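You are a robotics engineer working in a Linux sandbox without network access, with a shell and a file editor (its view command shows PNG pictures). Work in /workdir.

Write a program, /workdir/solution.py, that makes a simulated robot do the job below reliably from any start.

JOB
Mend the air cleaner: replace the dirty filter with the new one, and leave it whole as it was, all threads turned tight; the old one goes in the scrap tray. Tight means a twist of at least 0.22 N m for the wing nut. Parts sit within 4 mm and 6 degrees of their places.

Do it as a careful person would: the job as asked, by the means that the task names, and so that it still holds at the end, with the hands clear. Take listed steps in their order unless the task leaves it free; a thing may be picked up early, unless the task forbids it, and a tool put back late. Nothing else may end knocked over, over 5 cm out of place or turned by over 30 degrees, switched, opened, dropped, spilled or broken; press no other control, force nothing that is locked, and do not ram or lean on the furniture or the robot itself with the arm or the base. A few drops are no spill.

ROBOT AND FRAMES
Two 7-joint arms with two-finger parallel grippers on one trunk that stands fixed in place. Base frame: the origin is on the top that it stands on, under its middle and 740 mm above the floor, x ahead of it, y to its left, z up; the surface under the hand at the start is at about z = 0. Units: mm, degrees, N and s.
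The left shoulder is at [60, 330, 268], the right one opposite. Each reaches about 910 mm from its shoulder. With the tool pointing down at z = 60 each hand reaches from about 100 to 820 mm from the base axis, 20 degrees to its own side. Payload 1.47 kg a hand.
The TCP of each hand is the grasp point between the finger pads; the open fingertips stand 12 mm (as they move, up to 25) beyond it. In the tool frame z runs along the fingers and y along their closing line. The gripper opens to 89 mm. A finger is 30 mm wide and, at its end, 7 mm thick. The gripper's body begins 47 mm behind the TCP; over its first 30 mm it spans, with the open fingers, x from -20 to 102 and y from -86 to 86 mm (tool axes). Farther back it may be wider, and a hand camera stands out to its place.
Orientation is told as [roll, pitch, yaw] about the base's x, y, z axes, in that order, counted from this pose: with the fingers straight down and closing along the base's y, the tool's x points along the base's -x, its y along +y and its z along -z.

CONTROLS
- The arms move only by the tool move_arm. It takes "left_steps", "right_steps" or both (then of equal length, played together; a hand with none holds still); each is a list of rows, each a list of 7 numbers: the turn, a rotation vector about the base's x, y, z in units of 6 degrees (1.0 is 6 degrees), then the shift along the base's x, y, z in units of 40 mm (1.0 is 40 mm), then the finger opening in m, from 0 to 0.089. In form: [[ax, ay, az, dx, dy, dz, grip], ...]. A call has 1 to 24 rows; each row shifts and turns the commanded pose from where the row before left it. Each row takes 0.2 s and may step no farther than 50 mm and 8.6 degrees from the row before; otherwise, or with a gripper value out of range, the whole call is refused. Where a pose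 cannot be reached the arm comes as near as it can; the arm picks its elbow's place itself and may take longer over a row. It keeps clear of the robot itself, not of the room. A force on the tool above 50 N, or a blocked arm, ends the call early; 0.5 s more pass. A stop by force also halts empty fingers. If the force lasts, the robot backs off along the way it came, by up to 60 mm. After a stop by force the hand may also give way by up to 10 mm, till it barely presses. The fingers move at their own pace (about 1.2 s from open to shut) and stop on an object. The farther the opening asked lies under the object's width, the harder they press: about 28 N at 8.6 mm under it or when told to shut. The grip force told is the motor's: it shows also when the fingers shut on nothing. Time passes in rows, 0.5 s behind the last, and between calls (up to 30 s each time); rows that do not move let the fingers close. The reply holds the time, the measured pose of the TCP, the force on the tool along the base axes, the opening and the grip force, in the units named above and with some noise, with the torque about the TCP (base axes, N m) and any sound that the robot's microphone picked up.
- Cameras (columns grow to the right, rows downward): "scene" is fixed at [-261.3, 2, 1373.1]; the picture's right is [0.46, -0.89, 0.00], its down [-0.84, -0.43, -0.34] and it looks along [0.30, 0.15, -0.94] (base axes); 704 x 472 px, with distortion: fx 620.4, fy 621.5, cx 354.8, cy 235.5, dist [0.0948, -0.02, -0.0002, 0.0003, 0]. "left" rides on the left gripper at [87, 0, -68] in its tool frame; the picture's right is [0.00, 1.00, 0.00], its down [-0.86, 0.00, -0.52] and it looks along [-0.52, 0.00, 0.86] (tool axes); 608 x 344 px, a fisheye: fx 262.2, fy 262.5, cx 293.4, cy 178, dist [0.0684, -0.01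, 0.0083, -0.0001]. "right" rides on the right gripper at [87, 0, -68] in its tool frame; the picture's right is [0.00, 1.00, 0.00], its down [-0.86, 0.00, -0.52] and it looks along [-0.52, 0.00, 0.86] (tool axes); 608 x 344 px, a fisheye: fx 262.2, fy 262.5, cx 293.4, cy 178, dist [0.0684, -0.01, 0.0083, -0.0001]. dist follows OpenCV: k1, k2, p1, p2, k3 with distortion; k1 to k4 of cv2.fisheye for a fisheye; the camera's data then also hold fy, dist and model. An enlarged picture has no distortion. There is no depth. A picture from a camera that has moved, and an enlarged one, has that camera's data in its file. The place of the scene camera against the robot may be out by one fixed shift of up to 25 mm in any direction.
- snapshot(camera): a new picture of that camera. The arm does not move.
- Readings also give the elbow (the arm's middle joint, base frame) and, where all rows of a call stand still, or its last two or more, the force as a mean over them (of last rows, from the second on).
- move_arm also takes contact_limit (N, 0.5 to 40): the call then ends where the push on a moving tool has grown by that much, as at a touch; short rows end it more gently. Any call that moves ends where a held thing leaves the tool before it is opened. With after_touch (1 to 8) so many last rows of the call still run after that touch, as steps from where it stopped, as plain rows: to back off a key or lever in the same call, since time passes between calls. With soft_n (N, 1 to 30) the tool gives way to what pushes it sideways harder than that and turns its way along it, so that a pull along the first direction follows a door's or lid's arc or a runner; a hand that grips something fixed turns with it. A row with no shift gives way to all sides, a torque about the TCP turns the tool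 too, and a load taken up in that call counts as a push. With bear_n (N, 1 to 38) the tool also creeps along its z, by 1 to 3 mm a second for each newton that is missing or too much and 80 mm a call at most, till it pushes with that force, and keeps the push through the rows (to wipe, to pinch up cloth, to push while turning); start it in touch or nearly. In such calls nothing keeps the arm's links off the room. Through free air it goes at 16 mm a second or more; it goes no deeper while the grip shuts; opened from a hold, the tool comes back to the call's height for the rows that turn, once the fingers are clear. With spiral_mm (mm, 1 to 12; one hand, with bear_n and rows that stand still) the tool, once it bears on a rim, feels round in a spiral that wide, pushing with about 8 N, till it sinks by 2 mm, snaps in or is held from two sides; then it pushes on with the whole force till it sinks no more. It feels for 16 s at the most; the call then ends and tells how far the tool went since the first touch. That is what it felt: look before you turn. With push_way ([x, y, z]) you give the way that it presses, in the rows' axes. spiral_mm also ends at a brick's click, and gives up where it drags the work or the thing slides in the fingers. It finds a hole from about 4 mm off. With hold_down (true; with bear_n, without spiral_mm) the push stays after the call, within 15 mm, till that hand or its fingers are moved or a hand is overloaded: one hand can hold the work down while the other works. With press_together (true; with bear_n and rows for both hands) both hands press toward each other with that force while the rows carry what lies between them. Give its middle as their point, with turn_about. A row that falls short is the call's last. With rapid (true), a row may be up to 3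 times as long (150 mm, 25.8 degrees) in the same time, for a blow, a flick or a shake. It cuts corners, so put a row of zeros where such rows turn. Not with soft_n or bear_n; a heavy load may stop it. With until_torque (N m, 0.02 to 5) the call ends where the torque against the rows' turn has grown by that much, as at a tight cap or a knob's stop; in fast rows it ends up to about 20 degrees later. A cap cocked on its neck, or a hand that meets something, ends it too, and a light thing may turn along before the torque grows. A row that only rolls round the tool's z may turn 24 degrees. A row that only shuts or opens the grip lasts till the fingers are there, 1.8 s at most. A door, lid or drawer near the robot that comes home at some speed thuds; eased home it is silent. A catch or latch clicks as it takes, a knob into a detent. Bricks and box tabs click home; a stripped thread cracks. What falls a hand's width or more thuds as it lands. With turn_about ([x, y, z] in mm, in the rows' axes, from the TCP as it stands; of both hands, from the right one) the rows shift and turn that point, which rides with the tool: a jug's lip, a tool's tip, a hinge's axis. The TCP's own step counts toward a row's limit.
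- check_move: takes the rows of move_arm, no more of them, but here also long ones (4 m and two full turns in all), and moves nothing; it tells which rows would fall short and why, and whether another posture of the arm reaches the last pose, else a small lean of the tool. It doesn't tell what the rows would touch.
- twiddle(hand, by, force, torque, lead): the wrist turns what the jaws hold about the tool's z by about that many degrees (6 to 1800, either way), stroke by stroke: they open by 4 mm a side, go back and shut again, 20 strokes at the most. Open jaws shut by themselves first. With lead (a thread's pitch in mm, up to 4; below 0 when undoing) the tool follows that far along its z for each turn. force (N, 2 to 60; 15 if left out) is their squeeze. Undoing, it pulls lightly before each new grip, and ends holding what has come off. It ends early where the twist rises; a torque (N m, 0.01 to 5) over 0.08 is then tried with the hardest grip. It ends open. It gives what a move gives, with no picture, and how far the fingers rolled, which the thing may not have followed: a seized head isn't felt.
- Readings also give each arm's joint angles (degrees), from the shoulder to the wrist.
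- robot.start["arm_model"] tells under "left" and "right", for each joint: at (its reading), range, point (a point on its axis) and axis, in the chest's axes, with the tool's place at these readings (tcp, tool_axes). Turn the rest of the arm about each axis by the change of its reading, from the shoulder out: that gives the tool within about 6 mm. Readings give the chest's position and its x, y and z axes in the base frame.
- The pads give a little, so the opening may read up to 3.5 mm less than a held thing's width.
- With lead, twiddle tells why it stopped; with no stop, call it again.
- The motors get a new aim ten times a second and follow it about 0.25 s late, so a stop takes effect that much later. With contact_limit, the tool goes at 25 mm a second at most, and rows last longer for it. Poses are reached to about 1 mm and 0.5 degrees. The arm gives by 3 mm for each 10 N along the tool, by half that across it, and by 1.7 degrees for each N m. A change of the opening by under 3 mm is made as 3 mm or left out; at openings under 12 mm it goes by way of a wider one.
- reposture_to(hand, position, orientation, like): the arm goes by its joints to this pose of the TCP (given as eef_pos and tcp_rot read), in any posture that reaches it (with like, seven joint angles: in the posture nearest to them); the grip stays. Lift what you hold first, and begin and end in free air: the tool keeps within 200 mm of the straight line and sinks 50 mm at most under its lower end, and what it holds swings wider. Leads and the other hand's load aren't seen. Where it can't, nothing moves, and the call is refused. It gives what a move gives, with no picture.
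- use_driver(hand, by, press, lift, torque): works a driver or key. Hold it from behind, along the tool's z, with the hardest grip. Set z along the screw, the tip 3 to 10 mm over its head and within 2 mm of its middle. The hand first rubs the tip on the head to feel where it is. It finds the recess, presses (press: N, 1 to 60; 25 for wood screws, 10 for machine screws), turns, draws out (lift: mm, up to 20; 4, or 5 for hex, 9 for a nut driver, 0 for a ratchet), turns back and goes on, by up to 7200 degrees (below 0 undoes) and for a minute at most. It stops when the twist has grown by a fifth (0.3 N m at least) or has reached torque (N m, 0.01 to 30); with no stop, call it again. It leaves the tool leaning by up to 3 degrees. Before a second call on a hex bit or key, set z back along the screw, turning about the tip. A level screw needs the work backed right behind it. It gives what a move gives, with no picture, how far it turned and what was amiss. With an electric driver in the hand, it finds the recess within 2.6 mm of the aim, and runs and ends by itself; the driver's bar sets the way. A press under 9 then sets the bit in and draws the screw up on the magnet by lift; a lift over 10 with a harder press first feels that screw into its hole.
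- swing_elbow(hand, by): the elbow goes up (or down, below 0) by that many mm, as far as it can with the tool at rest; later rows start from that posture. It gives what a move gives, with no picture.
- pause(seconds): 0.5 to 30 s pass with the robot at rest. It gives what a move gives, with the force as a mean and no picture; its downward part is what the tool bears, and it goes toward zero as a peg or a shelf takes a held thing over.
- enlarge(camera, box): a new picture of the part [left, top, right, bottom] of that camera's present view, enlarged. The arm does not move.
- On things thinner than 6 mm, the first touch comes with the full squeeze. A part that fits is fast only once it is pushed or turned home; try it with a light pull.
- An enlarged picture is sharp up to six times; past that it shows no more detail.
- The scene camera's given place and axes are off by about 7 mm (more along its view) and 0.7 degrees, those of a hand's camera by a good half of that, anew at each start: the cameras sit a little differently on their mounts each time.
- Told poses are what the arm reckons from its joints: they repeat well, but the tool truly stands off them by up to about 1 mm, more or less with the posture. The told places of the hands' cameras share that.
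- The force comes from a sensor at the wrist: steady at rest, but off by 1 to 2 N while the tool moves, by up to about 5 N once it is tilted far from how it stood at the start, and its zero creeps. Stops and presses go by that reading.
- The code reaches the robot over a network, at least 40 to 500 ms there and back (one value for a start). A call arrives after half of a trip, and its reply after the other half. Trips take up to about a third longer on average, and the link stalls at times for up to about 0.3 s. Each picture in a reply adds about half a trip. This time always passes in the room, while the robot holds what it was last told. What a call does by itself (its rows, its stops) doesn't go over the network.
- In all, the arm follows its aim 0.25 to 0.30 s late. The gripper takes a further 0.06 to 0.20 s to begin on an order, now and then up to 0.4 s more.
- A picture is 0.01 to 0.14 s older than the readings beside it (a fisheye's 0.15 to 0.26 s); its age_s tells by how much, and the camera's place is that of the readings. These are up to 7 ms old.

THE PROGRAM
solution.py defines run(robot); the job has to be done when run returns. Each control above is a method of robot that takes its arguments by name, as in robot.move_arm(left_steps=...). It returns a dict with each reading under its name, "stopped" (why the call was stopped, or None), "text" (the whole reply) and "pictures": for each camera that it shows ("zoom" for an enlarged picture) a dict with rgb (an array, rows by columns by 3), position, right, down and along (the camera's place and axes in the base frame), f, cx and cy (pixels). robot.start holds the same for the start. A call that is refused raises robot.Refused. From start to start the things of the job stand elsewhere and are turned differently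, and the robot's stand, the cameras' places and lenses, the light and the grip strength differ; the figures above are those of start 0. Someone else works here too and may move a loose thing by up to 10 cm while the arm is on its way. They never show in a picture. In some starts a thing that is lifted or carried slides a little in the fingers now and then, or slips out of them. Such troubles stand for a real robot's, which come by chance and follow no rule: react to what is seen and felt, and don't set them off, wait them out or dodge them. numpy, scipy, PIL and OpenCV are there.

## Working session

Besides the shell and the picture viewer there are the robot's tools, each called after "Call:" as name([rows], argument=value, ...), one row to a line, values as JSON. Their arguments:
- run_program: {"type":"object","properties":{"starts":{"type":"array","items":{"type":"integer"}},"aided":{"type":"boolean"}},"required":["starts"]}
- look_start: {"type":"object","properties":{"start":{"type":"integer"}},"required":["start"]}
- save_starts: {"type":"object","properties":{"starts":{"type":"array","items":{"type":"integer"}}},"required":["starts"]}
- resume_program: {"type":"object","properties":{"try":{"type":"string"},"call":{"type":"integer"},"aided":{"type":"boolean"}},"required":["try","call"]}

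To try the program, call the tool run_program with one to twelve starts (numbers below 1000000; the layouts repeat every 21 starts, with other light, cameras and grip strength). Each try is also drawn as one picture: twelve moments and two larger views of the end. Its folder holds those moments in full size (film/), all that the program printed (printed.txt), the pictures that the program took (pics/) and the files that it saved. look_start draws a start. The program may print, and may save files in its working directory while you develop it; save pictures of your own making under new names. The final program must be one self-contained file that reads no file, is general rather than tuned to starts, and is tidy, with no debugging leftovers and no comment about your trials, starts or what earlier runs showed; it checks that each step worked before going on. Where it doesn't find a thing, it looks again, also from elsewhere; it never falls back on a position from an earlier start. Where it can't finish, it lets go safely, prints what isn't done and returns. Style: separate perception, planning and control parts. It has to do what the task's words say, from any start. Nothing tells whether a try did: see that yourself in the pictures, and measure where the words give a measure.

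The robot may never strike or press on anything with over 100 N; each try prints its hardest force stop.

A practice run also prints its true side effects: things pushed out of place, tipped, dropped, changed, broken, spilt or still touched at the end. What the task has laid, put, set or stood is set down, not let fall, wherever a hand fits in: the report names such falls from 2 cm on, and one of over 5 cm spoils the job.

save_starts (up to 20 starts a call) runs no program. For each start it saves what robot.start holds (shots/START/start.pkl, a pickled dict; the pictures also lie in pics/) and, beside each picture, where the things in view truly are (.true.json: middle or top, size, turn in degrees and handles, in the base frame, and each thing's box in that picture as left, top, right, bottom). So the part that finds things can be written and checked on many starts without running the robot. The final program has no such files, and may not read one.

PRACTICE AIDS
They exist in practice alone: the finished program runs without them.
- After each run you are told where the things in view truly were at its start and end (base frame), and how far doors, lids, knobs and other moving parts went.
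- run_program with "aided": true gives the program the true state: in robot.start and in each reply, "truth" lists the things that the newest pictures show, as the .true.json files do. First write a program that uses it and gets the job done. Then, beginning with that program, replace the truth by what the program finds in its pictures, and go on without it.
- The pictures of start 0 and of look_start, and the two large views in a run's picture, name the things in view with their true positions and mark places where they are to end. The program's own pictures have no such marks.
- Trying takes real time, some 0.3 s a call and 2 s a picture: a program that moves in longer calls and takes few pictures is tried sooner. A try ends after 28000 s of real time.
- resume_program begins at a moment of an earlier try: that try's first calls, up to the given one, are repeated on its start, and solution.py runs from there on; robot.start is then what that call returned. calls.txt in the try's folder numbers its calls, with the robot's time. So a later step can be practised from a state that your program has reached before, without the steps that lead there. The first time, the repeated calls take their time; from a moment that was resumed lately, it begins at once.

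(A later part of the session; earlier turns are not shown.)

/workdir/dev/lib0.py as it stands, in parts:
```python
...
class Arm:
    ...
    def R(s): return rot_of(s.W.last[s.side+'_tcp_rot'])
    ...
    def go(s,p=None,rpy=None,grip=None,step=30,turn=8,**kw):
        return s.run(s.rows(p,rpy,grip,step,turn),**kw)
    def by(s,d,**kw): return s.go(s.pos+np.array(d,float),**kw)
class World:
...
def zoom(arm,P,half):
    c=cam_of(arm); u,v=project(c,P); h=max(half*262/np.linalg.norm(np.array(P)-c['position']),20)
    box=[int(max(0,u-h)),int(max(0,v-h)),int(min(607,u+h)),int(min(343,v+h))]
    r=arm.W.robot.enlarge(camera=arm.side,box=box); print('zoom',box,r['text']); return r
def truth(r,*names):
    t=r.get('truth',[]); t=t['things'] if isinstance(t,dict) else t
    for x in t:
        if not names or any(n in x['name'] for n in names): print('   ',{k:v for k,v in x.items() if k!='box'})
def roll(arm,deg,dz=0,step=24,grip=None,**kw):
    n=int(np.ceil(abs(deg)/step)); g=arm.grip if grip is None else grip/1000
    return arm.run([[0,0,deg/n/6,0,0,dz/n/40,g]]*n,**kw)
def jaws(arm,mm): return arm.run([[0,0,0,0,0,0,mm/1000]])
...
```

View /workdir/dev/v.png

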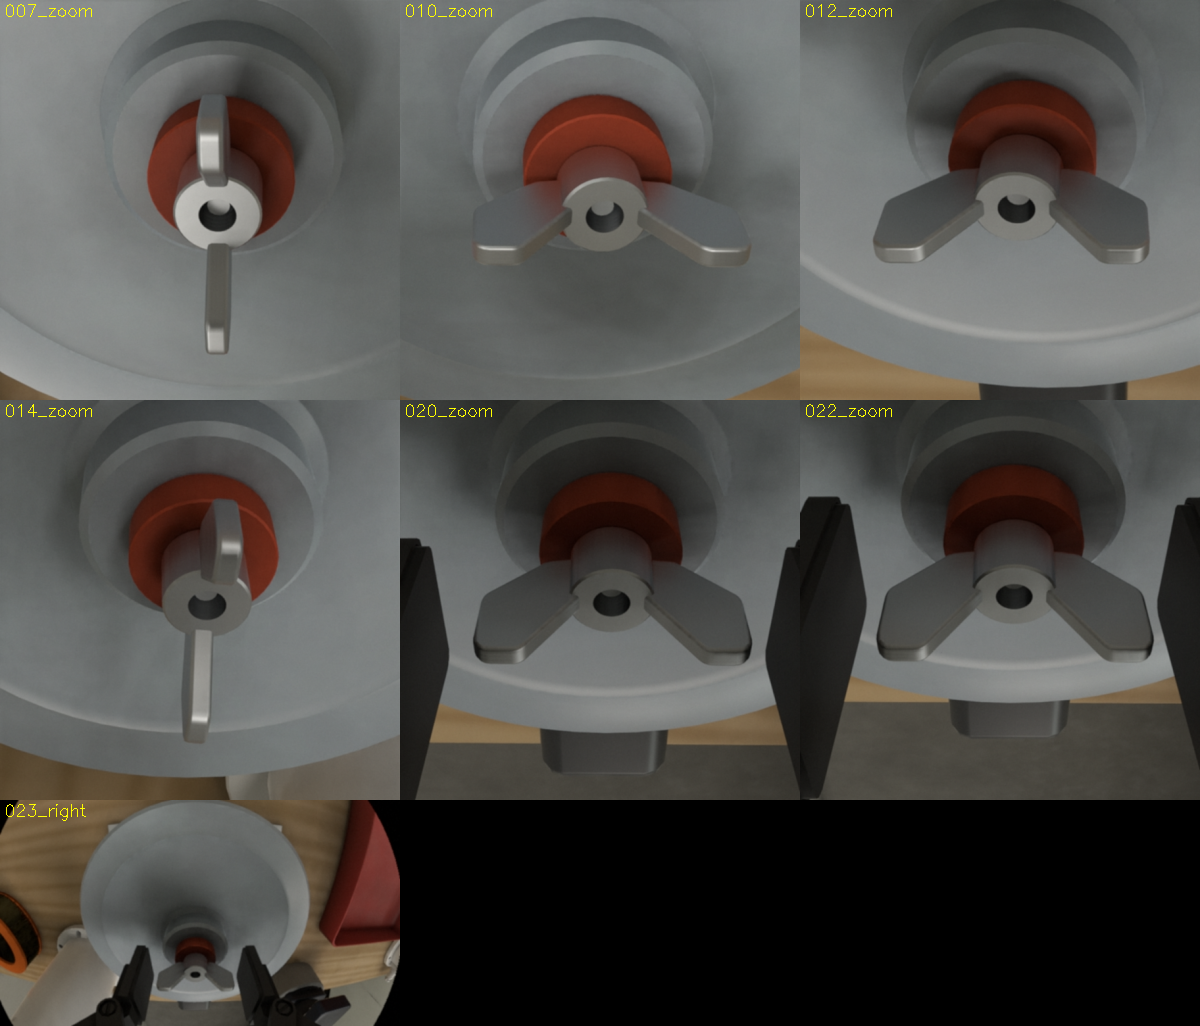

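```bash
cd /workdir; cat >> dev/lib0.py <<'E'
def fine(arm,p,rpy,tol=0.25,n=3,**kw):
    arm.go(p,rpy,**kw)
    for i in range(n):
        if np.linalg.norm(arm.pos-np.array(p))<tol: break
        arm.go(p,rpy)
def still(arm,n=3): return arm.run([[0,0,0,0,0,0,arm.grip]]*n)
E
cat > dev/e6.py <<'E'
def run(robot):
    W=World(robot); R=W.R; L=W.L
    L.go([-200,590,550],[0,0,100])
    fine(R,[157,170,122],[0,0,-180])
    jaws(R,30); still(R)
    zoom(R,[157,170,107],35)
    for i in range(6):
        roll(R,5,step=2.5); 
    r=roll(R,150,dz=0.4); print(r['text'][-300:])
    r=zoom(R,[157,170,107],35); truth(r,'nut','wash','lid')
    for k in range(3):
        jaws(R,56); roll(R,-180); jaws(R,30); roll(R,180,dz=.5); still(R)
        r=zoom(R,[157,170,107],35); truth(r,'nut','wash','lid')
E
cat dev/lib0.py dev/e6.py > solution.py
```

```text
(no output)
```

Call:
resume_program(try="007_start0", call=17, aided=true)

```text
start 0: the program ran to its end; ended at 71 s after 34 calls; force stops 0; side effects: cleaner nut is still touched; picture: runs/008_start0/film.png
truly, at the start (base frame, mm): new filter middle [114.0, 497.0, 25.0], turned -4.0 degrees; air cleaner lid middle [157.0, 170.0, 71.0], turned -90.0 degrees; sealing washer middle [157.0, 170.0, 91.0], turned -90.0 degrees; wing nut middle [157.0, 170.0, 107.0], turned -90.0 degrees; cleaner scrap top [217.0, -110.0, 4.0], turned -90.0 degrees; air cleaner leaflet middle [510.0, 110.0, 133.0], turned -88.0 degrees; scrap tray middle [217.0, -110.0, 20.0], turned -90.0 degrees
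truly, at the end (base frame, mm): new filter middle [114.0, 497.0, 25.0], turned -4.0 degrees; air cleaner lid middle [157.0, 170.0, 71.0], turned -90.0 degrees; sealing washer middle [157.0, 170.0, 91.0], turned -89.0 degrees; wing nut middle [157.0, 170.0, 109.0], turned -90.0 degrees; cleaner scrap top [217.0, -110.0, 4.0], turned -90.0 degrees; scrap tray middle [217.0, -110.0, 20.0], turned -90.0 degrees; air cleaner leaflet middle [510.0, 110.0, 133.0], turned -88.0 degrees
  
right t 57.1 pos [157.2, 169.4, 123.5] rot [-0.1, -0.1, 179.9] F [-0.2, 0.1, 0.1] T [0.0, -0.03, -0.01] gap 56.3 0.1 q [58.7, 15.5, 21.3, 116.9, -7.3, 48.8, 84.2]   
right t 58.6 pos [157.2, 169.7, 123.6] rot [0.1, 0.0, -179.9] F [-0.8, 2.3, 0.0] T [-0.02, -0.05, -0.01] gap 45.5 28.3 q [58.8, 15.7, 21.4, 116.6, -7.5, 49.1, 84.3]   
right t 60.9 pos [157.6, 169.6, 124.0] rot [0.2, 0.1, 0.0] F [1.6, 2.7, 0.0] T [-0.04, -0.04, -0.04] gap 45.5 27.8 q [35.9, 20.3, 46.1, 116.3, -18.8, 50.7, -87.8]   
right t 62.2 pos [157.6, 169.6, 124.0] rot [0.2, 0.1, 0.0] F [1.4, 2.2, 0.0] T [-0.04, -0.06, -0.04] gap 45.5 27.4 q [35.9, 20.3, 46.1, 116.3, -18.8, 50.7, -87.8]   
zoom [218, 168, 369, 319] 3.62 times; it has an f, cx and cy of its own
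    {'name': 'air cleaner lid', 'centre': [157.0, 170.0, 71.0], 'size': [199.0, 199.0, 31.0], 'yaw': -90.0, 'tilt': 0, 'foot_top_z': [55.0, 86.0]}
    {'name': 'sealing washer', 'centre': [157.0, 170.0, 91.0], 'size': [26.0, 26.0, 9.0], 'yaw': -89.0, 'tilt': 0, 'foot_top_z': [86.0, 95.0]}
    {'name': 'wing nut', 'centre': [157.0, 170.0, 108.0], 'size': [46.0, 14.0, 24.0], 'yaw': 90.0, 'tilt': 0, 'foot_top_z': [96.0, 120.0]}
right t 63.5 pos [157.5, 169.6, 124.0] rot [0.1, 0.1, 0.0] F [-0.3, 0.0, -0.1] T [0.0, -0.05, 0.0] gap 56.3 0.0 q [35.9, 20.3, 46.0, 116.3, -18.8, 50.7, -87.8]   
right t 65.8 pos [157.1, 169.3, 123.9] rot [0.1, 0.1, 179.9] F [-0.4, 0.4, 0.2] T [-0.05, -0.06, -0.01] gap 56.3 0.1 q [59.7, 15.5, 20.4, 116.6, -7.2, 49.1, 84.2]   
right t 67.3 pos [157.1, 169.7, 124.3] rot [0.0, 0.1, -179.9] F [-0.1, 1.5, 0.5] T [0.01, -0.01, -0.01] gap 45.5 27.5 q [59.6, 15.4, 20.5, 116.6, -7.2, 49.1, 84.1]   
right t 69.6 pos [157.7, 169.5, 124.9] rot [0.1, 0.1, 0.1] F [1.2, 2.5, 0.0] T [-0.04, -0.05, -0.04] gap 45.5 27.6 q [35.1, 20.6, 46.9, 116.2, -19.1, 51.0, -87.6]   
right t 70.9 pos [157.7, 169.5, 124.9] rot [0.1, 0.1, 0.1] F [1.2, 2.2, 0.1] T [-0.02, -0.06, -0.04] gap 45.5 27.4 q [35.0, 20.6, 47.0, 116.2, -19.1, 51.0, -87.7]   
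zoom [219, 167, 369, 317] 3.66 times; it has an f, cx and cy of its own
    {'name': 'air cleaner lid', 'centre': [157.0, 170.0, 71.0], 'size': [199.0, 199.0, 31.0], 'yaw': -90.0, 'tilt': 0, 'foot_top_z': [55.0, 86.0]}
    {'name': 'sealing washer', 'centre': [157.0, 170.0, 91.0], 'size': [26.0, 26.0, 9.0], 'yaw': -89.0, 'tilt': 0, 'foot_top_z': [86.0, 95.0]}
    {'name': 'wing nut', 'centre': [157.0, 170.0, 109.0], 'size': [46.0, 14.0, 24.0], 'yaw': -90.0, 'tilt': 0, 'foot_top_z': [97.0, 121.0]}
```

```bash
cd /workdir; cat runs/008*/printed.txt | sed 's/ q \[.*\]//' | cut -c1-220 | head -40; python3 dev/m.py 008; tail -2 runs/008*/calls.txt
```

```text
left t 29.5 pos [-200.5, 589.7, 550.0] rot [-0.3, -0.1, 99.8] F [0.2, 0.1, 0.0] T [0.0, 0.03, -0.01] gap 88.7 0.1   
right t 30.4 pos [157.0, 169.8, 122.3] rot [0.3, 0.1, 179.9] F [-0.5, -0.1, -0.4] T [0.03, -0.05, -0.01] gap 60.0 0.0   
right t 31.3 pos [157.0, 170.6, 122.0] rot [-0.1, -0.1, 180.0] F [-0.1, 0.0, 0.1] T [0.0, -0.02, -0.01] gap 60.0 0.2   
right t 32.2 pos [157.0, 170.7, 122.1] rot [-0.1, -0.1, 179.9] F [-0.2, 0.1, 0.0] T [-0.01, -0.02, -0.01] gap 60.0 0.1   
right t 33.1 pos [157.5, 169.7, 122.3] rot [-0.2, -0.1, 179.9] F [-0.1, 0.2, 0.0] T [-0.03, -0.01, -0.01] gap 60.0 0.1   
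right t 34.5 pos [157.3, 169.6, 122.3] rot [0.3, 0.1, 179.9] F [0.3, 0.7, 0.6] T [0.0, -0.02, -0.01] gap 45.5 27.8   
right t 35.9 pos [157.3, 169.6, 122.3] rot [0.3, 0.2, 179.9] F [0.7, 1.0, 0.6] T [-0.01, -0.01, -0.02] gap 45.5 27.6   
zoom [216, 171, 368, 323] 3.58 times; it has an f, cx and cy of its own
right t 37.2 pos [157.4, 169.6, 122.3] rot [0.3, 0.2, -175.2] F [-0.1, 0.5, 0.6] T [0.0, -0.04, -0.35] gap 45.5 28.7   
right t 38.3 pos [157.4, 169.6, 122.3] rot [0.3, 0.2, -170.3] F [0.0, 0.3, 0.1] T [0.0, 0.0, -0.29] gap 45.5 28.3   
right t 39.3 pos [157.4, 169.6, 122.3] rot [0.3, 0.2, -165.3] F [-0.6, 0.3, 0.0] T [-0.01, -0.01, -0.25] gap 45.5 28.3   
right t 40.5 pos [157.4, 169.6, 122.3] rot [0.3, 0.2, -160.1] F [0.0, 0.3, 0.1] T [-0.03, -0.04, -0.14] gap 45.5 28.1   
right t 41.5 pos [157.4, 169.6, 122.3] rot [0.3, 0.2, -154.8] F [-0.4, 0.3, 0.0] T [-0.01, -0.06, -0.07] gap 45.5 28.0   
right t 42.6 pos [157.4, 169.5, 122.3] rot [0.3, 0.2, -149.7] F [-0.3, 0.2, 0.2] T [-0.01, -0.04, -0.03] gap 45.5 28.0   
right t 44.7 pos [157.6, 169.5, 122.7] rot [0.3, 0.2, 0.0] F [0.0, 0.2, 0.1] T [-0.01, -0.03, 0.01] gap 45.5 27.5   
ap: 45.5
right_gripper_force: 27.5
right_joint angles: [34.9, 20.8, 47.0, 116.4, -19.3, 50.5, -87.5]
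right_elbow: [151.1, -220.1, 529.0]
right joints allow a turn about the tool's z of: [270.0, -110.0]
chest position: [-0.1, 0.0, 267.8]
chest axes: [[1.0, 0.0, 0.0], [0.0, 1.0, 0.0], [0.0, 0.0, 1.0]]
zoom [218, 169, 370, 322] 3.58 times; it has an f, cx and cy of its own
    {'name': 'air cleaner lid', 'centre': [157.0, 170.0, 71.0], 'size': [199.0, 199.0, 31.0], 'yaw': -90.0, 'tilt': 0, 'foot_top_z': [55.0, 86.0]}
    {'name': 'sealing washer', 'centre': [157.0, 170.0, 91.0], 'size': [26.0, 26.0, 9.0], 'yaw': -89.0, 'tilt': 0, 'foot_top_z': [86.0, 95.0]}
    {'name': 'wing nut', 'centre': [157.0, 170.0, 107.0], 'size': [46.0, 14.0, 24.0], 'yaw': 90.0, 'tilt': 0, 'foot_top_z': [95.0, 119.0]}
right t 46.2 pos [157.6, 169.5, 122.7] rot [0.3, 0.2, 0.1] F [-0.1, 0.1, 0.0] T [-0.01, 0.0, -0.01] gap 56.3 0.1   
right t 48.5 pos [156.4, 169.5, 122.9] rot [0.4, 0.0, -179.9] F [-0.3, 0.2, -0.1] T [-0.02, -0.05, -0.01] gap 56.3 0.0   
right t 50.0 pos [156.7, 169.6, 123.0] rot [0.3, 0.1, -179.8] F [-0.3, 0.7, 0.3] T [-0.05, -0.05, -0.01] gap 45.5 28.1   
right t 52.3 pos [158.1, 169.5, 123.3] rot [0.2, 0.2, 0.3] F [2.3, 1.5, -0.1] T [0.09, -0.15, -0.03] gap 45.5 27.9   
right t 53.5 pos [158.1, 169.5, 123.3] rot [0.2, 0.2, 0.3] F [2.3, 1.3, -0.1] T [0.1, -0.13, -0.02] gap 45.5 28.0   
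zoom [218, 168, 370, 320] 3.59 times; it has an f, cx and cy of its own
    {'name': 'air cleaner lid', 'centre': [157.0, 170.0, 71.0], 'size': [199.0, 199.0, 31.0], 'yaw': -90.0, 'tilt': 0, 'foot_top_z': [55.0, 86.0]}
    {'name': 'sealing washer', 'centre': [157.0, 170.0, 91.0], 'size': [26.0, 26.0, 9.0], 'yaw': -89.0, 'tilt': 0, 'foot_top_z': [86.0, 95.0]}
    {'name': 'wing nut', 'centre': [157.0, 170.0, 108.0], 'size': [46.0, 14.0, 24.0], 'yaw': -90.0, 'tilt': 0, 'foot_top_z': [96.0, 120.0]}
right t 54.8 pos [157.2, 169.2, 123.5] rot [0.2, 0.2, 0.4] F [-0.3, 0.0, -0.1] T [0.01, -0.05, 0.0] gap 56.3 0.1   
right t 57.1 pos [157.2, 169.4, 123.5] rot [-0.1, -0.1, 179.9] F [-0.2, 0.1, 0.1] T [0.0, -0.03, -0.01] gap 56.3 0.1   
right t 58.6 pos [157.2, 169.7, 123.6] rot [0.1, 0.0, -179.9] F [-0.8, 2.3, 0.0] T [-0.02, -0.05, -0.01] gap 45.5 28.3   
right t 60.9 pos [157.6, 169.6, 124.0] rot [0.2, 0.1, 0.0] F [1.6, 2.7, 0.0] T [-0.04, -0.04, -0.04] gap 45.5 27.8   
right t 62.2 pos [157.6, 169.6, 124.0] rot [0.2, 0.1, 0.0] F [1.4, 2.2, 0.0] T [-0.04, -0.06, -0.04] gap 45.5 27.4   
/workdir/runs/008_start0 5
50 70.9 s move_arm
51 71.0 s enlarge
```

View /workdir/dev/v.png

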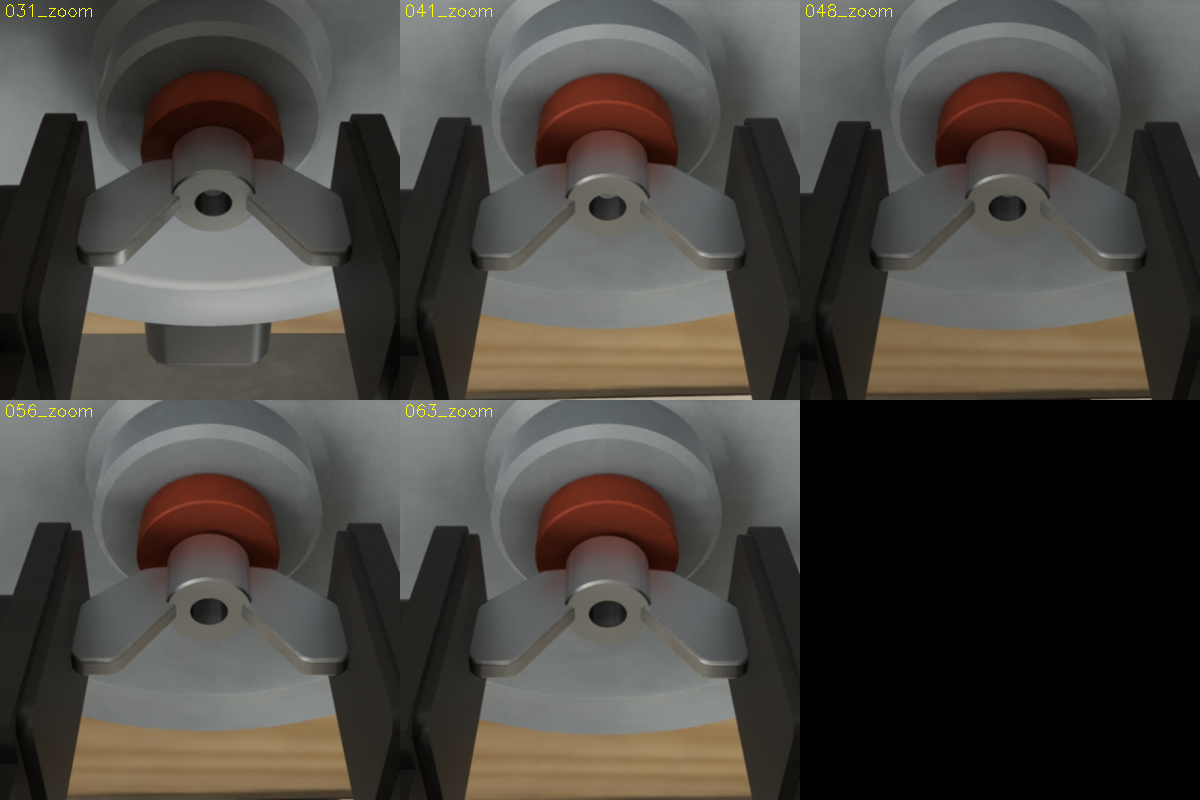

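```bash
cd /workdir; cat > dev/e7.py <<'E'
def run(robot):
    W=World(robot); R=W.R; L=W.L; R.grip=0.03
    for k in range(20):
        jaws(R,56); roll(R,-180); jaws(R,30); roll(R,180,dz=.5)
        f0=W.last['right_contact_force'][2]
        r=R.run([[0,0,0,0,0,1.5/40,R.grip]]+[[0,0,0,0,0,0,R.grip]]*2); f1=r['right_contact_force'][2]
        print('stroke',k,'pull',f0,f1)
        if f1>-1.5: break
        R.run([[0,0,0,0,0,-1.5/40,R.grip]])
    r=zoom(R,[157,170,112],35); truth(r,'nut','wash','lid')
    R.by([0,0,15],contact_limit=5)
    r=zoom(R,[157,170,115],35); truth(r,'nut','wash','lid')
E
cat dev/lib0.py dev/e7.py > solution.py
```

```text
(no output)
```

Call:
resume_program(try="008_start0", call=51, aided=true)

```text
start 0: the program ran to its end; ended at 147 s after 50 calls; force stops 0; side effects: cleaner nut is still touched; picture: runs/009_start0/film.png
truly, at the start (base frame, mm): new filter middle [114.0, 497.0, 25.0], turned -4.0 degrees; air cleaner lid middle [157.0, 170.0, 71.0], turned -90.0 degrees; sealing washer middle [157.0, 170.0, 91.0], turned -90.0 degrees; wing nut middle [157.0, 170.0, 107.0], turned -90.0 degrees; cleaner scrap top [217.0, -110.0, 4.0], turned -90.0 degrees; air cleaner leaflet middle [510.0, 110.0, 133.0], turned -88.0 degrees; scrap tray middle [217.0, -110.0, 20.0], turned -90.0 degrees
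truly, at the end (base frame, mm): new filter middle [114.0, 497.0, 25.0], turned -4.0 degrees; air cleaner lid middle [157.0, 170.0, 71.0], turned -90.0 degrees; sealing washer middle [157.0, 170.0, 91.0], turned -89.0 degrees; wing nut middle [156.0, 170.0, 130.0], turned -89.0 degrees; cleaner scrap top [217.0, -110.0, 4.0], turned -90.0 degrees; scrap tray middle [217.0, -110.0, 20.0], turned -90.0 degrees; air cleaner leaflet middle [510.0, 110.0, 133.0], turned -88.0 degrees
 3.2, -0.3] T [-0.07, -0.03, -0.04] gap 45.5 28.1 q [37.5, 19.0, 44.2, 115.9, -16.9, 51.4, -89.2]   
right t 136.1 pos [157.7, 169.5, 131.0] rot [0.1, 0.0, 0.3] F [1.8, 3.5, -2.2] T [-0.02, -0.08, -0.04] gap 45.5 27.8 q [37.5, 19.0, 44.3, 115.9, -16.9, 51.4, -89.4]   
stroke 6 pull -0.3 -2.2
right t 136.9 pos [157.7, 169.5, 131.0] rot [0.1, 0.0, 0.3] F [1.8, 2.4, -0.2] T [-0.05, -0.06, -0.04] gap 45.5 27.4 q [37.5, 19.0, 44.3, 115.9, -16.9, 51.4, -89.3]   
right t 138.4 pos [157.1, 169.3, 130.7] rot [0.1, 0.0, 0.3] F [-0.3, 0.0, -0.4] T [0.01, -0.05, 0.0] gap 55.7 0.1 q [37.6, 18.9, 44.3, 116.0, -16.9, 51.4, -89.3]   
right t 140.7 pos [156.9, 169.3, 130.8] rot [0.0, 0.0, 180.0] F [-0.4, 0.0, -0.3] T [0.0, -0.07, -0.01] gap 55.7 0.0 q [60.0, 14.7, 20.0, 116.3, -6.5, 50.0, 83.7]   
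right t 142.0 pos [157.0, 169.6, 130.7] rot [0.0, 0.0, -179.9] F [-0.1, 0.9, 0.0] T [-0.01, -0.02, -0.02] gap 45.5 28.0 q [60.0, 14.8, 20.1, 116.3, -6.6, 50.0, 83.6]   
right t 144.3 pos [157.5, 169.5, 131.2] rot [0.1, -0.2, 0.6] F [1.8, 1.0, -0.3] T [-0.01, -0.06, -0.01] gap 45.5 27.6 q [36.3, 19.3, 45.7, 116.0, -17.7, 51.5, -89.0]   
right t 145.6 pos [157.0, 169.4, 133.0] rot [0.1, -0.1, 0.3] F [-0.1, 0.2, -0.7] T [-0.03, -0.02, -0.02] gap 45.5 28.0 q [36.3, 19.1, 45.8, 115.8, -17.4, 51.9, -89.0]   
stroke 7 pull -0.3 -0.7
zoom [220, 164, 368, 312] 3.73 times; it has an f, cx and cy of its own
    {'name': 'air cleaner lid', 'centre': [157.0, 170.0, 71.0], 'size': [199.0, 199.0, 31.0], 'yaw': -90.0, 'tilt': 0, 'foot_top_z': [55.0, 86.0]}
    {'name': 'sealing washer', 'centre': [157.0, 170.0, 91.0], 'size': [26.0, 26.0, 9.0], 'yaw': -89.0, 'tilt': 0, 'foot_top_z': [86.0, 95.0]}
    {'name': 'wing nut', 'centre': [156.0, 170.0, 115.0], 'size': [46.0, 14.0, 24.0], 'yaw': -89.0, 'tilt': 0, 'foot_top_z': [103.0, 127.0]}
right t 147.1 pos [157.3, 169.2, 148.0] rot [0.1, -0.1, 0.3] F [-0.2, 0.2, -0.6] T [-0.02, -0.03, -0.01] gap 45.5 27.4 q [35.5, 17.5, 46.6, 115.0, -15.8, 53.8, -90.0]   
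zoom [225, 152, 363, 290] 4.11 times; it has an f, cx and cy of its own
    {'name': 'air cleaner lid', 'centre': [157.0, 170.0, 71.0], 'size': [199.0, 199.0, 31.0], 'yaw': -90.0, 'tilt': 0, 'foot_top_z': [55.0, 86.0]}
    {'name': 'sealing washer', 'centre': [157.0, 170.0, 91.0], 'size': [26.0, 26.0, 9.0], 'yaw': -89.0, 'tilt': 0, 'foot_top_z': [86.0, 95.0]}
    {'name': 'wing nut', 'centre': [156.0, 170.0, 130.0], 'size': [46.0, 14.0, 24.0], 'yaw': -89.0, 'tilt': 0, 'foot_top_z': [118.0, 142.0]}
```

```bash
cd /workdir; grep -B2 stroke runs/009*/printed.txt | sed 's/ q \[.*\]//' | cut -c1-220 | head -60; python3 dev/m.py 009; tail -2 runs/009*/calls.txt
```

```text
right t 78.1 pos [157.9, 169.5, 125.4] rot [-0.1, 0.2, 0.1] F [1.8, 2.7, 0.0] T [-0.12, -0.03, 0.02] gap 45.5 27.9   
right t 79.4 pos [157.9, 169.5, 125.4] rot [-0.1, 0.2, 0.3] F [1.9, 4.4, -3.9] T [0.02, -0.08, -0.04] gap 45.5 27.6   
stroke 0 pull 0.0 -3.9
--
right t 87.6 pos [157.8, 169.5, 126.1] rot [0.0, 0.1, 0.1] F [0.7, 1.7, 0.0] T [0.02, -0.12, -0.05] gap 45.5 27.1   
right t 88.9 pos [157.8, 169.5, 126.1] rot [0.0, 0.1, 0.2] F [0.1, 2.0, -2.3] T [0.02, -0.08, 0.0] gap 45.5 27.9   
stroke 1 pull 0.0 -2.3
--
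right t 96.9 pos [158.1, 169.5, 127.4] rot [0.0, -0.2, 0.5] F [2.1, 1.7, -0.2] T [-0.07, -0.05, -0.04] gap 45.5 28.0   
right t 98.1 pos [158.1, 169.5, 127.4] rot [0.0, -0.2, 0.5] F [2.2, 2.4, -2.3] T [-0.04, -0.08, -0.03] gap 45.5 28.0   
stroke 2 pull -0.2 -2.3
--
right t 106.3 pos [157.6, 169.5, 128.6] rot [0.2, 0.1, 0.3] F [0.0, 0.4, 0.1] T [-0.02, -0.07, -0.02] gap 45.5 27.9   
right t 107.6 pos [157.6, 169.5, 128.6] rot [0.2, 0.1, 0.2] F [-0.1, 1.3, -2.8] T [-0.02, -0.07, 0.02] gap 45.5 28.1   
stroke 3 pull 0.1 -2.8
--
right t 115.9 pos [157.7, 169.5, 128.8] rot [0.0, 0.0, 0.2] F [1.8, 2.0, -0.4] T [-0.02, -0.03, -0.03] gap 45.5 27.8   
right t 117.2 pos [157.7, 169.5, 128.8] rot [0.0, 0.0, 0.2] F [2.1, 4.3, -4.8] T [0.02, -0.07, -0.02] gap 45.5 27.4   
stroke 4 pull -0.4 -4.8
--
right t 125.2 pos [158.1, 169.4, 129.5] rot [0.2, 0.0, 0.2] F [2.3, 1.3, -0.4] T [-0.03, -0.03, -0.03] gap 45.5 27.8   
right t 126.5 pos [158.1, 169.4, 129.5] rot [0.2, 0.0, 0.2] F [2.7, 3.3, -4.5] T [0.04, -0.03, -0.03] gap 45.5 27.9   
stroke 5 pull -0.4 -4.5
--
right t 134.8 pos [157.7, 169.5, 131.0] rot [0.1, 0.0, 0.1] F [1.8, 3.2, -0.3] T [-0.07, -0.03, -0.04] gap 45.5 28.1   
right t 136.1 pos [157.7, 169.5, 131.0] rot [0.1, 0.0, 0.3] F [1.8, 3.5, -2.2] T [-0.02, -0.08, -0.04] gap 45.5 27.8   
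stroke 6 pull -0.3 -2.2
--
right t 144.3 pos [157.5, 169.5, 131.2] rot [0.1, -0.2, 0.6] F [1.8, 1.0, -0.3] T [-0.01, -0.06, -0.01] gap 45.5 27.6   
right t 145.6 pos [157.0, 169.4, 133.0] rot [0.1, -0.1, 0.3] F [-0.1, 0.2, -0.7] T [-0.03, -0.02, -0.02] gap 45.5 28.0   
stroke 7 pull -0.3 -0.7
/workdir/runs/009_start0 3
100 147.1 s move_arm
101 147.2 s enlarge
```

View /workdir/dev/v.png

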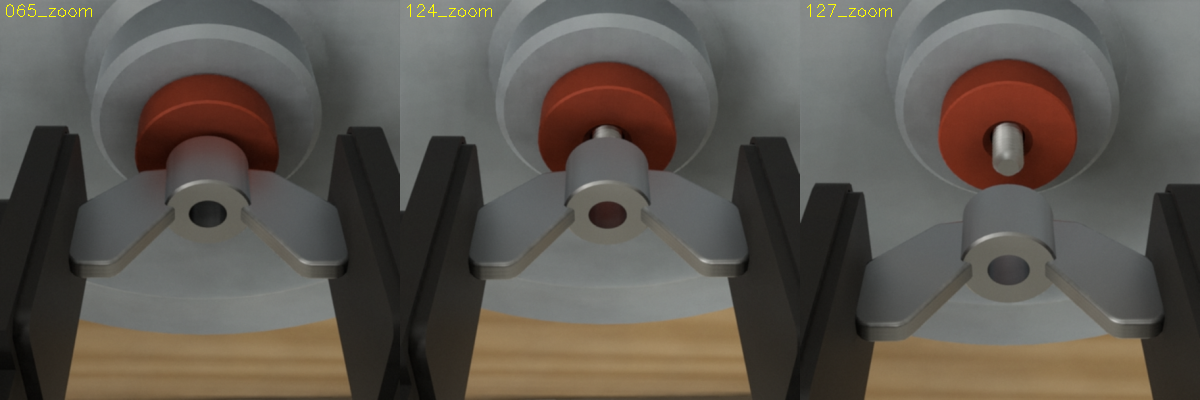

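```bash
cd /workdir; cat > dev/e8.py <<'E'
def run(robot):
    W=World(robot); R=W.R; L=W.L; R.grip=0.03
    R.go([300,-50,160],[0,0,-90]); R.go([340,-270,60],[0,0,-90]); 
    R.go([340,-270,36],[0,0,-90])
    r=R.by([0,0,-14],step=1,contact_limit=3); still(R)
    jaws(R,60); R.by([0,0,40]); r=zoom(R,[340,-270,12],40); truth(r,'nut')
    R.go([420,-280,60],[0,0,-90])
    for g in (89,60,40,20,0):
        jaws(R,g); R.go([420,-280,32],[0,0,-90]); R.by([0,0,-24],step=1,contact_limit=3); still(R); R.by([0,0,15])
    jaws(R,42)
    R.go([400,-250,160],[0,0,-90]); R.go([200,100,160],[0,0,-160]); R.go([157,170,140],[0,0,-160])
    r=zoom(R,[157,170,95],30)
    R.go([157,170,112.5],[0,0,-160],contact_limit=5); jaws(R,20); still(R)
    r=zoom(R,[157,170,92],30)
    R.by([0,0,25],contact_limit=8)
    r=zoom(R,[157,170,105],35); truth(r,'wash')
    R.go([300,-50,160],[0,0,-160]); R.go([340,-340,60],[0,0,-160]); R.go([340,-340,33],[0,0,-160])
    r=R.by([0,0,-12],step=1,contact_limit=3); still(R)
    jaws(R,60); R.by([0,0,40]); r=zoom(R,[340,-340,5],40); truth(r,'wash')
    R.go([340,-250,160],[0,0,-160]); R.go([200,100,160],[0,0,-160]); R.go([157,170,140],[0,0,-160])
    r=zoom(R,[157,170,86],35)
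    R.go([157,170,98],[0,0,-160],contact_limit=5); jaws(R,20); still(R)
    r=zoom(R,[157,170,86],35)
    R.by([0,0,65],contact_limit=12); still(R)
    r=robot.snapshot(camera='right'); truth(r,'lid','filter')
    R.go([330,-100,165],[0,0,-160]); R.go([500,-290,120],[0,0,-160]); R.go([500,-290,52],[0,0,-160])
    r=R.by([0,0,-16],step=1,contact_limit=3); still(R)
    jaws(R,80); R.by([0,0,80]); r=robot.snapshot(camera='right'); truth(r,'lid')
    R.go([330,-100,180],[0,0,-160]); R.go([157,170,180],[0,0,-160])
    r=robot.snapshot(camera='right'); truth(r)
    zoom(R,[157,170,50],130)
    zoom(R,[157,170,80],40)
E
cat dev/lib0.py dev/e8.py > solution.py
```

```text
(no output)
```

Call:
resume_program(try="009_start0", call=101, aided=true)

```text
start 0: the program ran to its end; ended at 265 s after 77 calls; force stops 0; side effects: none; picture: runs/010_start0/film.png
truly, at the start (base frame, mm): new filter middle [114.0, 497.0, 25.0], turned -4.0 degrees; air cleaner lid middle [157.0, 170.0, 71.0], turned -90.0 degrees; sealing washer middle [157.0, 170.0, 91.0], turned -90.0 degrees; wing nut middle [157.0, 170.0, 107.0], turned -90.0 degrees; cleaner scrap top [217.0, -110.0, 4.0], turned -90.0 degrees; air cleaner leaflet middle [510.0, 110.0, 133.0], turned -88.0 degrees; scrap tray middle [217.0, -110.0, 20.0], turned -90.0 degrees
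truly, at the end (base frame, mm): new filter middle [114.0, 497.0, 25.0], turned -4.0 degrees; air cleaner lid middle [501.0, -289.0, 16.0], turned -90.0 degrees; sealing washer middle [342.0, -339.0, 5.0], turned -89.0 degrees; wing nut middle [340.0, -269.0, 12.0], turned -179.0 degrees; dirty filter middle [157.0, 170.0, 40.0], turned -90.0 degrees; cleaner scrap top [217.0, -110.0, 4.0], turned -90.0 degrees; scrap tray middle [217.0, -110.0, 20.0], turned -90.0 degrees; air cleaner leaflet middle [510.0, 110.0, 133.0], turned -88.0 degrees
 -2.8] T [-0.01, 0.01, 0.0] gap 48.7 27.9 q [-68.6, 48.6, 76.3, 129.9, -61.6, 55.6, 27.5] STOP stopped in row 10 (right hand): the force on the tool changed by as much as was asked; the commanded pose now lies on the row's line, as far along as the tool got 
right t 255.6 pos [499.8, -289.6, 44.6] rot [-0.1, 0.3, -160.2] F [-0.2, 0.2, -2.8] T [0.0, 0.01, 0.0] gap 48.7 28.1 q [-68.6, 48.6, 76.3, 129.9, -61.6, 55.6, 27.5]   
right t 257.1 pos [499.7, -289.6, 44.6] rot [-0.1, 0.3, -160.2] F [0.0, 0.2, -0.4] T [-0.02, 0.01, -0.01] gap 80.3 0.0 q [-68.6, 48.6, 76.3, 129.9, -61.6, 55.6, 27.5]   
right t 258.4 pos [499.6, -290.4, 124.2] rot [0.0, 0.1, -160.3] F [-0.1, 0.1, -0.6] T [-0.02, -0.01, -0.01] gap 80.3 0.1 q [-76.7, 44.8, 90.3, 128.0, -51.5, 64.2, 22.6]   
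    {'name': 'air cleaner lid', 'centre': [501.0, -289.0, 16.0], 'size': [199.0, 199.0, 31.0], 'yaw': -90.0, 'tilt': 0, 'foot_top_z': [0.0, 31.0]}
right t 261.1 pos [329.6, -98.9, 179.8] rot [0.2, 0.0, -160.2] F [0.0, 0.2, -0.5] T [-0.03, 0.0, -0.01] gap 80.3 0.0 q [-73.2, 39.1, 120.3, 141.9, -36.9, 65.6, 51.3]   
right t 264.0 pos [157.5, 169.1, 179.9] rot [-0.1, 0.0, -159.9] F [-0.1, 0.0, -0.6] T [0.01, -0.01, 0.0] gap 80.3 0.0 q [-43.2, -20.5, 116.3, 112.2, 21.3, 60.1, 43.5]   
    {'name': 'new filter', 'centre': [114.0, 497.0, 25.0], 'size': [138.0, 138.0, 50.0], 'yaw': -4.0, 'tilt': 0, 'foot_top_z': [0.0, 50.0]}
    {'name': 'air cleaner lid', 'centre': [501.0, -289.0, 16.0], 'size': [199.0, 199.0, 31.0], 'yaw': -90.0, 'tilt': 0, 'foot_top_z': [0.0, 31.0]}
    {'name': 'sealing washer', 'centre': [342.0, -339.0, 5.0], 'size': [26.0, 26.0, 9.0], 'yaw': -89.0, 'tilt': 0, 'foot_top_z': [0.0, 9.0]}
    {'name': 'wing nut', 'centre': [340.0, -269.0, 12.0], 'size': [46.0, 14.0, 24.0], 'yaw': -179.0, 'tilt': 0, 'foot_top_z': [0.0, 24.0]}
    {'name': 'dirty filter', 'centre': [157.0, 170.0, 40.0], 'size': [138.0, 138.0, 50.0], 'yaw': -90.0, 'tilt': 0, 'foot_top_z': [15.0, 65.0]}
    {'name': 'cleaner scrap', 'top': [217.0, -110.0, 4.0], 'size': [204.0, 204.0], 'yaw': -90.0}
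    {'name': 'scrap tray', 'centre': [217.0, -110.0, 20.0], 'size': [210.0, 210.0, 40.0], 'yaw': -90.0, 'tilt': 0, 'foot_top_z': [0.0, 40.0]}
    {'name': 'air cleaner leaflet', 'centre': [510.0, 110.0, 133.0], 'size': [420.0, 193.0, 265.0], 'yaw': -88.0, 'tilt': 0, 'foot_top_z': [0.0, 265.0]}
zoom [134, 0, 449, 301] 1.49 times; it has an f, cx and cy of its own
zoom [236, 105, 347, 216] 5.30 times; it has an f, cx and cy of its own
```

```bash
cd /workdir; cat runs/010*/printed.txt | sed 's/ q \[.*\]//; s/rot.*F/F/; s/T \[.*\] gap/gap/' | cut -c1-200 | head -62; python3 dev/m.py 010 c=4 w=350; tail -2 runs/010*/calls.txt
```

```text
right t 150.4 pos [299.9, -50.2, 159.8] F [-0.2, 0.2, -0.4] gap 45.5 27.9   
right t 152.9 pos [340.3, -270.1, 60.1] F [-0.5, 0.7, -0.7] gap 45.5 28.0   
right t 153.9 pos [339.6, -269.8, 35.5] F [-0.6, 0.2, -0.4] gap 45.5 28.0   
right t 156.2 pos [339.8, -269.6, 30.3] F [-0.3, 0.2, 0.0] gap 45.5 28.3 STOP stopped in row 8 (right hand): the force on the tool changed by as much as was asked; the commanded pose now lies on the r
right t 157.4 pos [339.8, -269.6, 30.3] F [-0.4, 0.2, -0.2] gap 45.5 28.1   
right t 158.7 pos [339.8, -269.6, 30.3] F [-0.4, 0.1, -0.3] gap 59.7 0.1   
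right t 159.8 pos [340.0, -269.2, 70.2] F [-0.2, 0.1, -0.2] gap 59.7 0.0   
zoom [225, 126, 362, 262] 4.24 times; it has an f, cx and cy of its own
    {'name': 'wing nut', 'centre': [340.0, -269.0, 12.0], 'size': [46.0, 14.0, 24.0], 'yaw': -179.0, 'tilt': 0, 'foot_top_z': [0.0, 24.0]}
right t 161.4 pos [420.4, -280.9, 60.1] F [-0.1, -0.1, -0.6] gap 59.7 0.0   
right t 162.7 pos [420.4, -280.8, 60.2] F [-0.1, -0.1, -0.4] gap 88.4 0.1   
right t 163.6 pos [420.2, -279.3, 31.8] F [-0.2, 0.3, -0.3] gap 88.4 0.0   
right t 168.7 pos [420.2, -279.5, 12.1] F [0.0, 0.3, 0.7] gap 88.7 0.3 STOP stopped in row 22 (right hand): the force on the tool changed by as much as was asked; the commanded pose now lies on the ro
right t 170.0 pos [420.1, -279.5, 12.2] F [0.2, 0.2, 0.6] gap 88.4 0.0   
right t 170.9 pos [419.2, -279.5, 27.2] F [0.1, 0.1, -0.4] gap 88.4 0.0   
right t 172.2 pos [419.6, -279.7, 27.1] F [0.0, 0.2, -0.5] gap 59.7 0.1   
right t 173.1 pos [420.4, -279.1, 32.6] F [-0.1, 0.0, -0.3] gap 59.7 0.1   
right t 176.7 pos [420.5, -280.0, 21.2] F [-0.4, 0.1, 0.7] gap 59.7 0.2 STOP stopped in row 15 (right hand): the force on the tool changed by as much as was asked; the commanded pose now lies on the r
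right t 178.0 pos [420.4, -280.0, 21.2] F [-0.1, 0.2, 0.4] gap 59.7 0.3   
right t 178.8 pos [420.0, -280.1, 36.0] F [-0.1, 0.0, -0.3] gap 59.7 0.0   
right t 180.1 pos [420.2, -280.0, 36.1] F [-0.1, 0.1, -0.4] gap 39.7 0.0   
right t 181.0 pos [420.2, -279.7, 32.1] F [-0.2, 0.1, -0.3] gap 39.7 0.1   
right t 183.7 pos [420.3, -279.9, 24.1] F [-0.4, -0.1, -0.1] gap 39.7 0.1 STOP stopped in row 10 (right hand): the force on the tool changed by as much as was asked; the commanded pose now lies on the
right t 184.9 pos [420.5, -279.8, 24.1] F [-0.1, 0.1, -0.4] gap 39.7 0.0   
right t 185.8 pos [420.0, -280.3, 39.4] F [0.0, 0.2, -0.3] gap 39.7 0.0   
right t 187.1 pos [419.8, -280.4, 39.1] F [-0.1, 0.2, -0.6] gap 19.7 0.0   
right t 188.0 pos [420.3, -280.0, 31.6] F [-0.2, 0.4, -0.1] gap 19.7 0.1   
right t 190.4 pos [420.3, -280.0, 25.3] F [0.1, 0.2, 0.0] gap 19.7 0.1 STOP stopped in row 9 (right hand): the force on the tool changed by as much as was asked; the commanded pose now lies on the row
right t 191.7 pos [420.3, -280.0, 25.3] F [-0.1, 0.1, 0.1] gap 19.7 0.1   
right t 192.6 pos [420.4, -279.5, 39.9] F [-0.2, 0.0, -0.4] gap 19.7 0.1   
right t 193.9 pos [420.4, -279.6, 39.9] F [-0.1, 0.1, -0.3] gap 0.0 23.0   
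right t 194.8 pos [419.7, -280.4, 32.4] F [-0.2, 0.4, -0.2] gap 0.0 23.1   
right t 197.5 pos [419.7, -280.1, 24.3] F [-0.4, 0.3, 0.2] gap 0.0 22.5 STOP stopped in row 10 (right hand): the force on the tool changed by as much as was asked; the commanded pose now lies on the r
right t 198.8 pos [419.8, -280.1, 24.3] F [-0.3, 0.2, 0.3] gap 0.0 22.3   
right t 199.7 pos [420.2, -279.9, 39.5] F [-0.1, 0.0, -0.6] gap 0.0 22.8   
right t 201.4 pos [420.3, -279.8, 39.3] F [0.0, 0.1, -0.6] gap 41.5 0.0   
right t 203.1 pos [398.5, -249.8, 159.3] F [-0.2, 0.4, -0.9] gap 41.5 0.1   
right t 206.7 pos [200.5, 100.1, 159.3] F [-0.3, 0.2, -0.5] gap 41.5 0.1   
right t 208.0 pos [156.7, 170.2, 140.3] F [-0.4, 0.5, -0.5] gap 41.5 0.0   
zoom [238, 151, 348, 261] 5.32 times; it has an f, cx and cy of its own
right t 210.0 pos [156.9, 169.5, 112.7] F [-0.2, 0.4, -0.2] gap 41.5 0.1   
right t 211.8 pos [156.9, 169.4, 112.8] F [-0.3, 0.3, -0.2] gap 27.3 16.3   
right t 213.1 pos [156.9, 169.4, 112.8] F [-0.3, 0.5, -0.1] gap 27.3 16.8   
zoom [229, 175, 355, 301] 4.46 times; it has an f, cx and cy of its own
right t 215.0 pos [156.8, 169.8, 137.9] F [-0.2, 0.2, -0.7] gap 27.3 16.8   
zoom [224, 152, 362, 290] 4.11 times; it has an f, cx and cy of its own
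    {'name': 'sealing washer', 'centre': [157.0, 171.0, 116.0], 'size': [26.0, 26.0, 9.0], 'yaw': -89.0, 'tilt': 0, 'foot_top_z': [111.0, 120.0]}
right t 217.7 pos [300.6, -49.8, 160.5] F [-0.7, 0.1, -0.6] gap 27.3 16.9   
right t 220.6 pos [339.5, -341.0, 60.0] F [-0.3, 0.3, -0.5] gap 27.3 17.2   
right t 221.6 pos [340.7, -338.5, 33.0] F [0.0, 0.5, -0.2] gap 27.3 16.9   
right t 224.1 pos [341.1, -339.1, 26.7] F [-0.3, 0.3, 0.0] gap 27.3 16.9 STOP stopped in row 9 (right hand): the force on the tool changed by as much as was asked; the commanded pose now lies on the r
right t 225.3 pos [341.2, -339.1, 26.7] F [0.0, 0.2, -0.3] gap 27.3 16.7   
right t 226.9 pos [341.2, -339.1, 26.7] F [-0.1, 0.2, -0.4] gap 60.3 0.0   
right t 227.9 pos [339.7, -339.1, 66.9] F [-0.1, 0.0, -0.5] gap 60.3 0.1   
zoom [228, 122, 362, 257] 4.34 times; it has an f, cx and cy of its own
    {'name': 'sealing washer', 'centre': [342.0, -339.0, 5.0], 'size': [26.0, 26.0, 9.0], 'yaw': -89.0, 'tilt': 0, 'foot_top_z': [0.0, 9.0]}
right t 229.9 pos [340.7, -250.3, 159.4] F [-0.3, 0.3, -0.5] gap 60.3 0.0   
right t 233.3 pos [200.7, 99.9, 160.3] F [-0.2, 0.4, -0.5] gap 60.3 0.0   
right t 234.6 pos [156.5, 169.3, 138.3] F [0.1, 0.2, -0.3] gap 60.3 0.0   
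zoom [230, 136, 353, 260] 4.74 times; it has an f, cx and cy of its own
right t 237.1 pos [157.9, 169.9, 99.2] F [-0.2, 0.2, -0.3] gap 60.3 0.1   
right t 238.6 pos [157.7, 169.9, 99.3] F [0.0, 0.6, -0.3] gap 48.7 28.4   
/workdir/runs/010_start0 13
177 264.3 s enlarge
178 264.5 s enlarge
```

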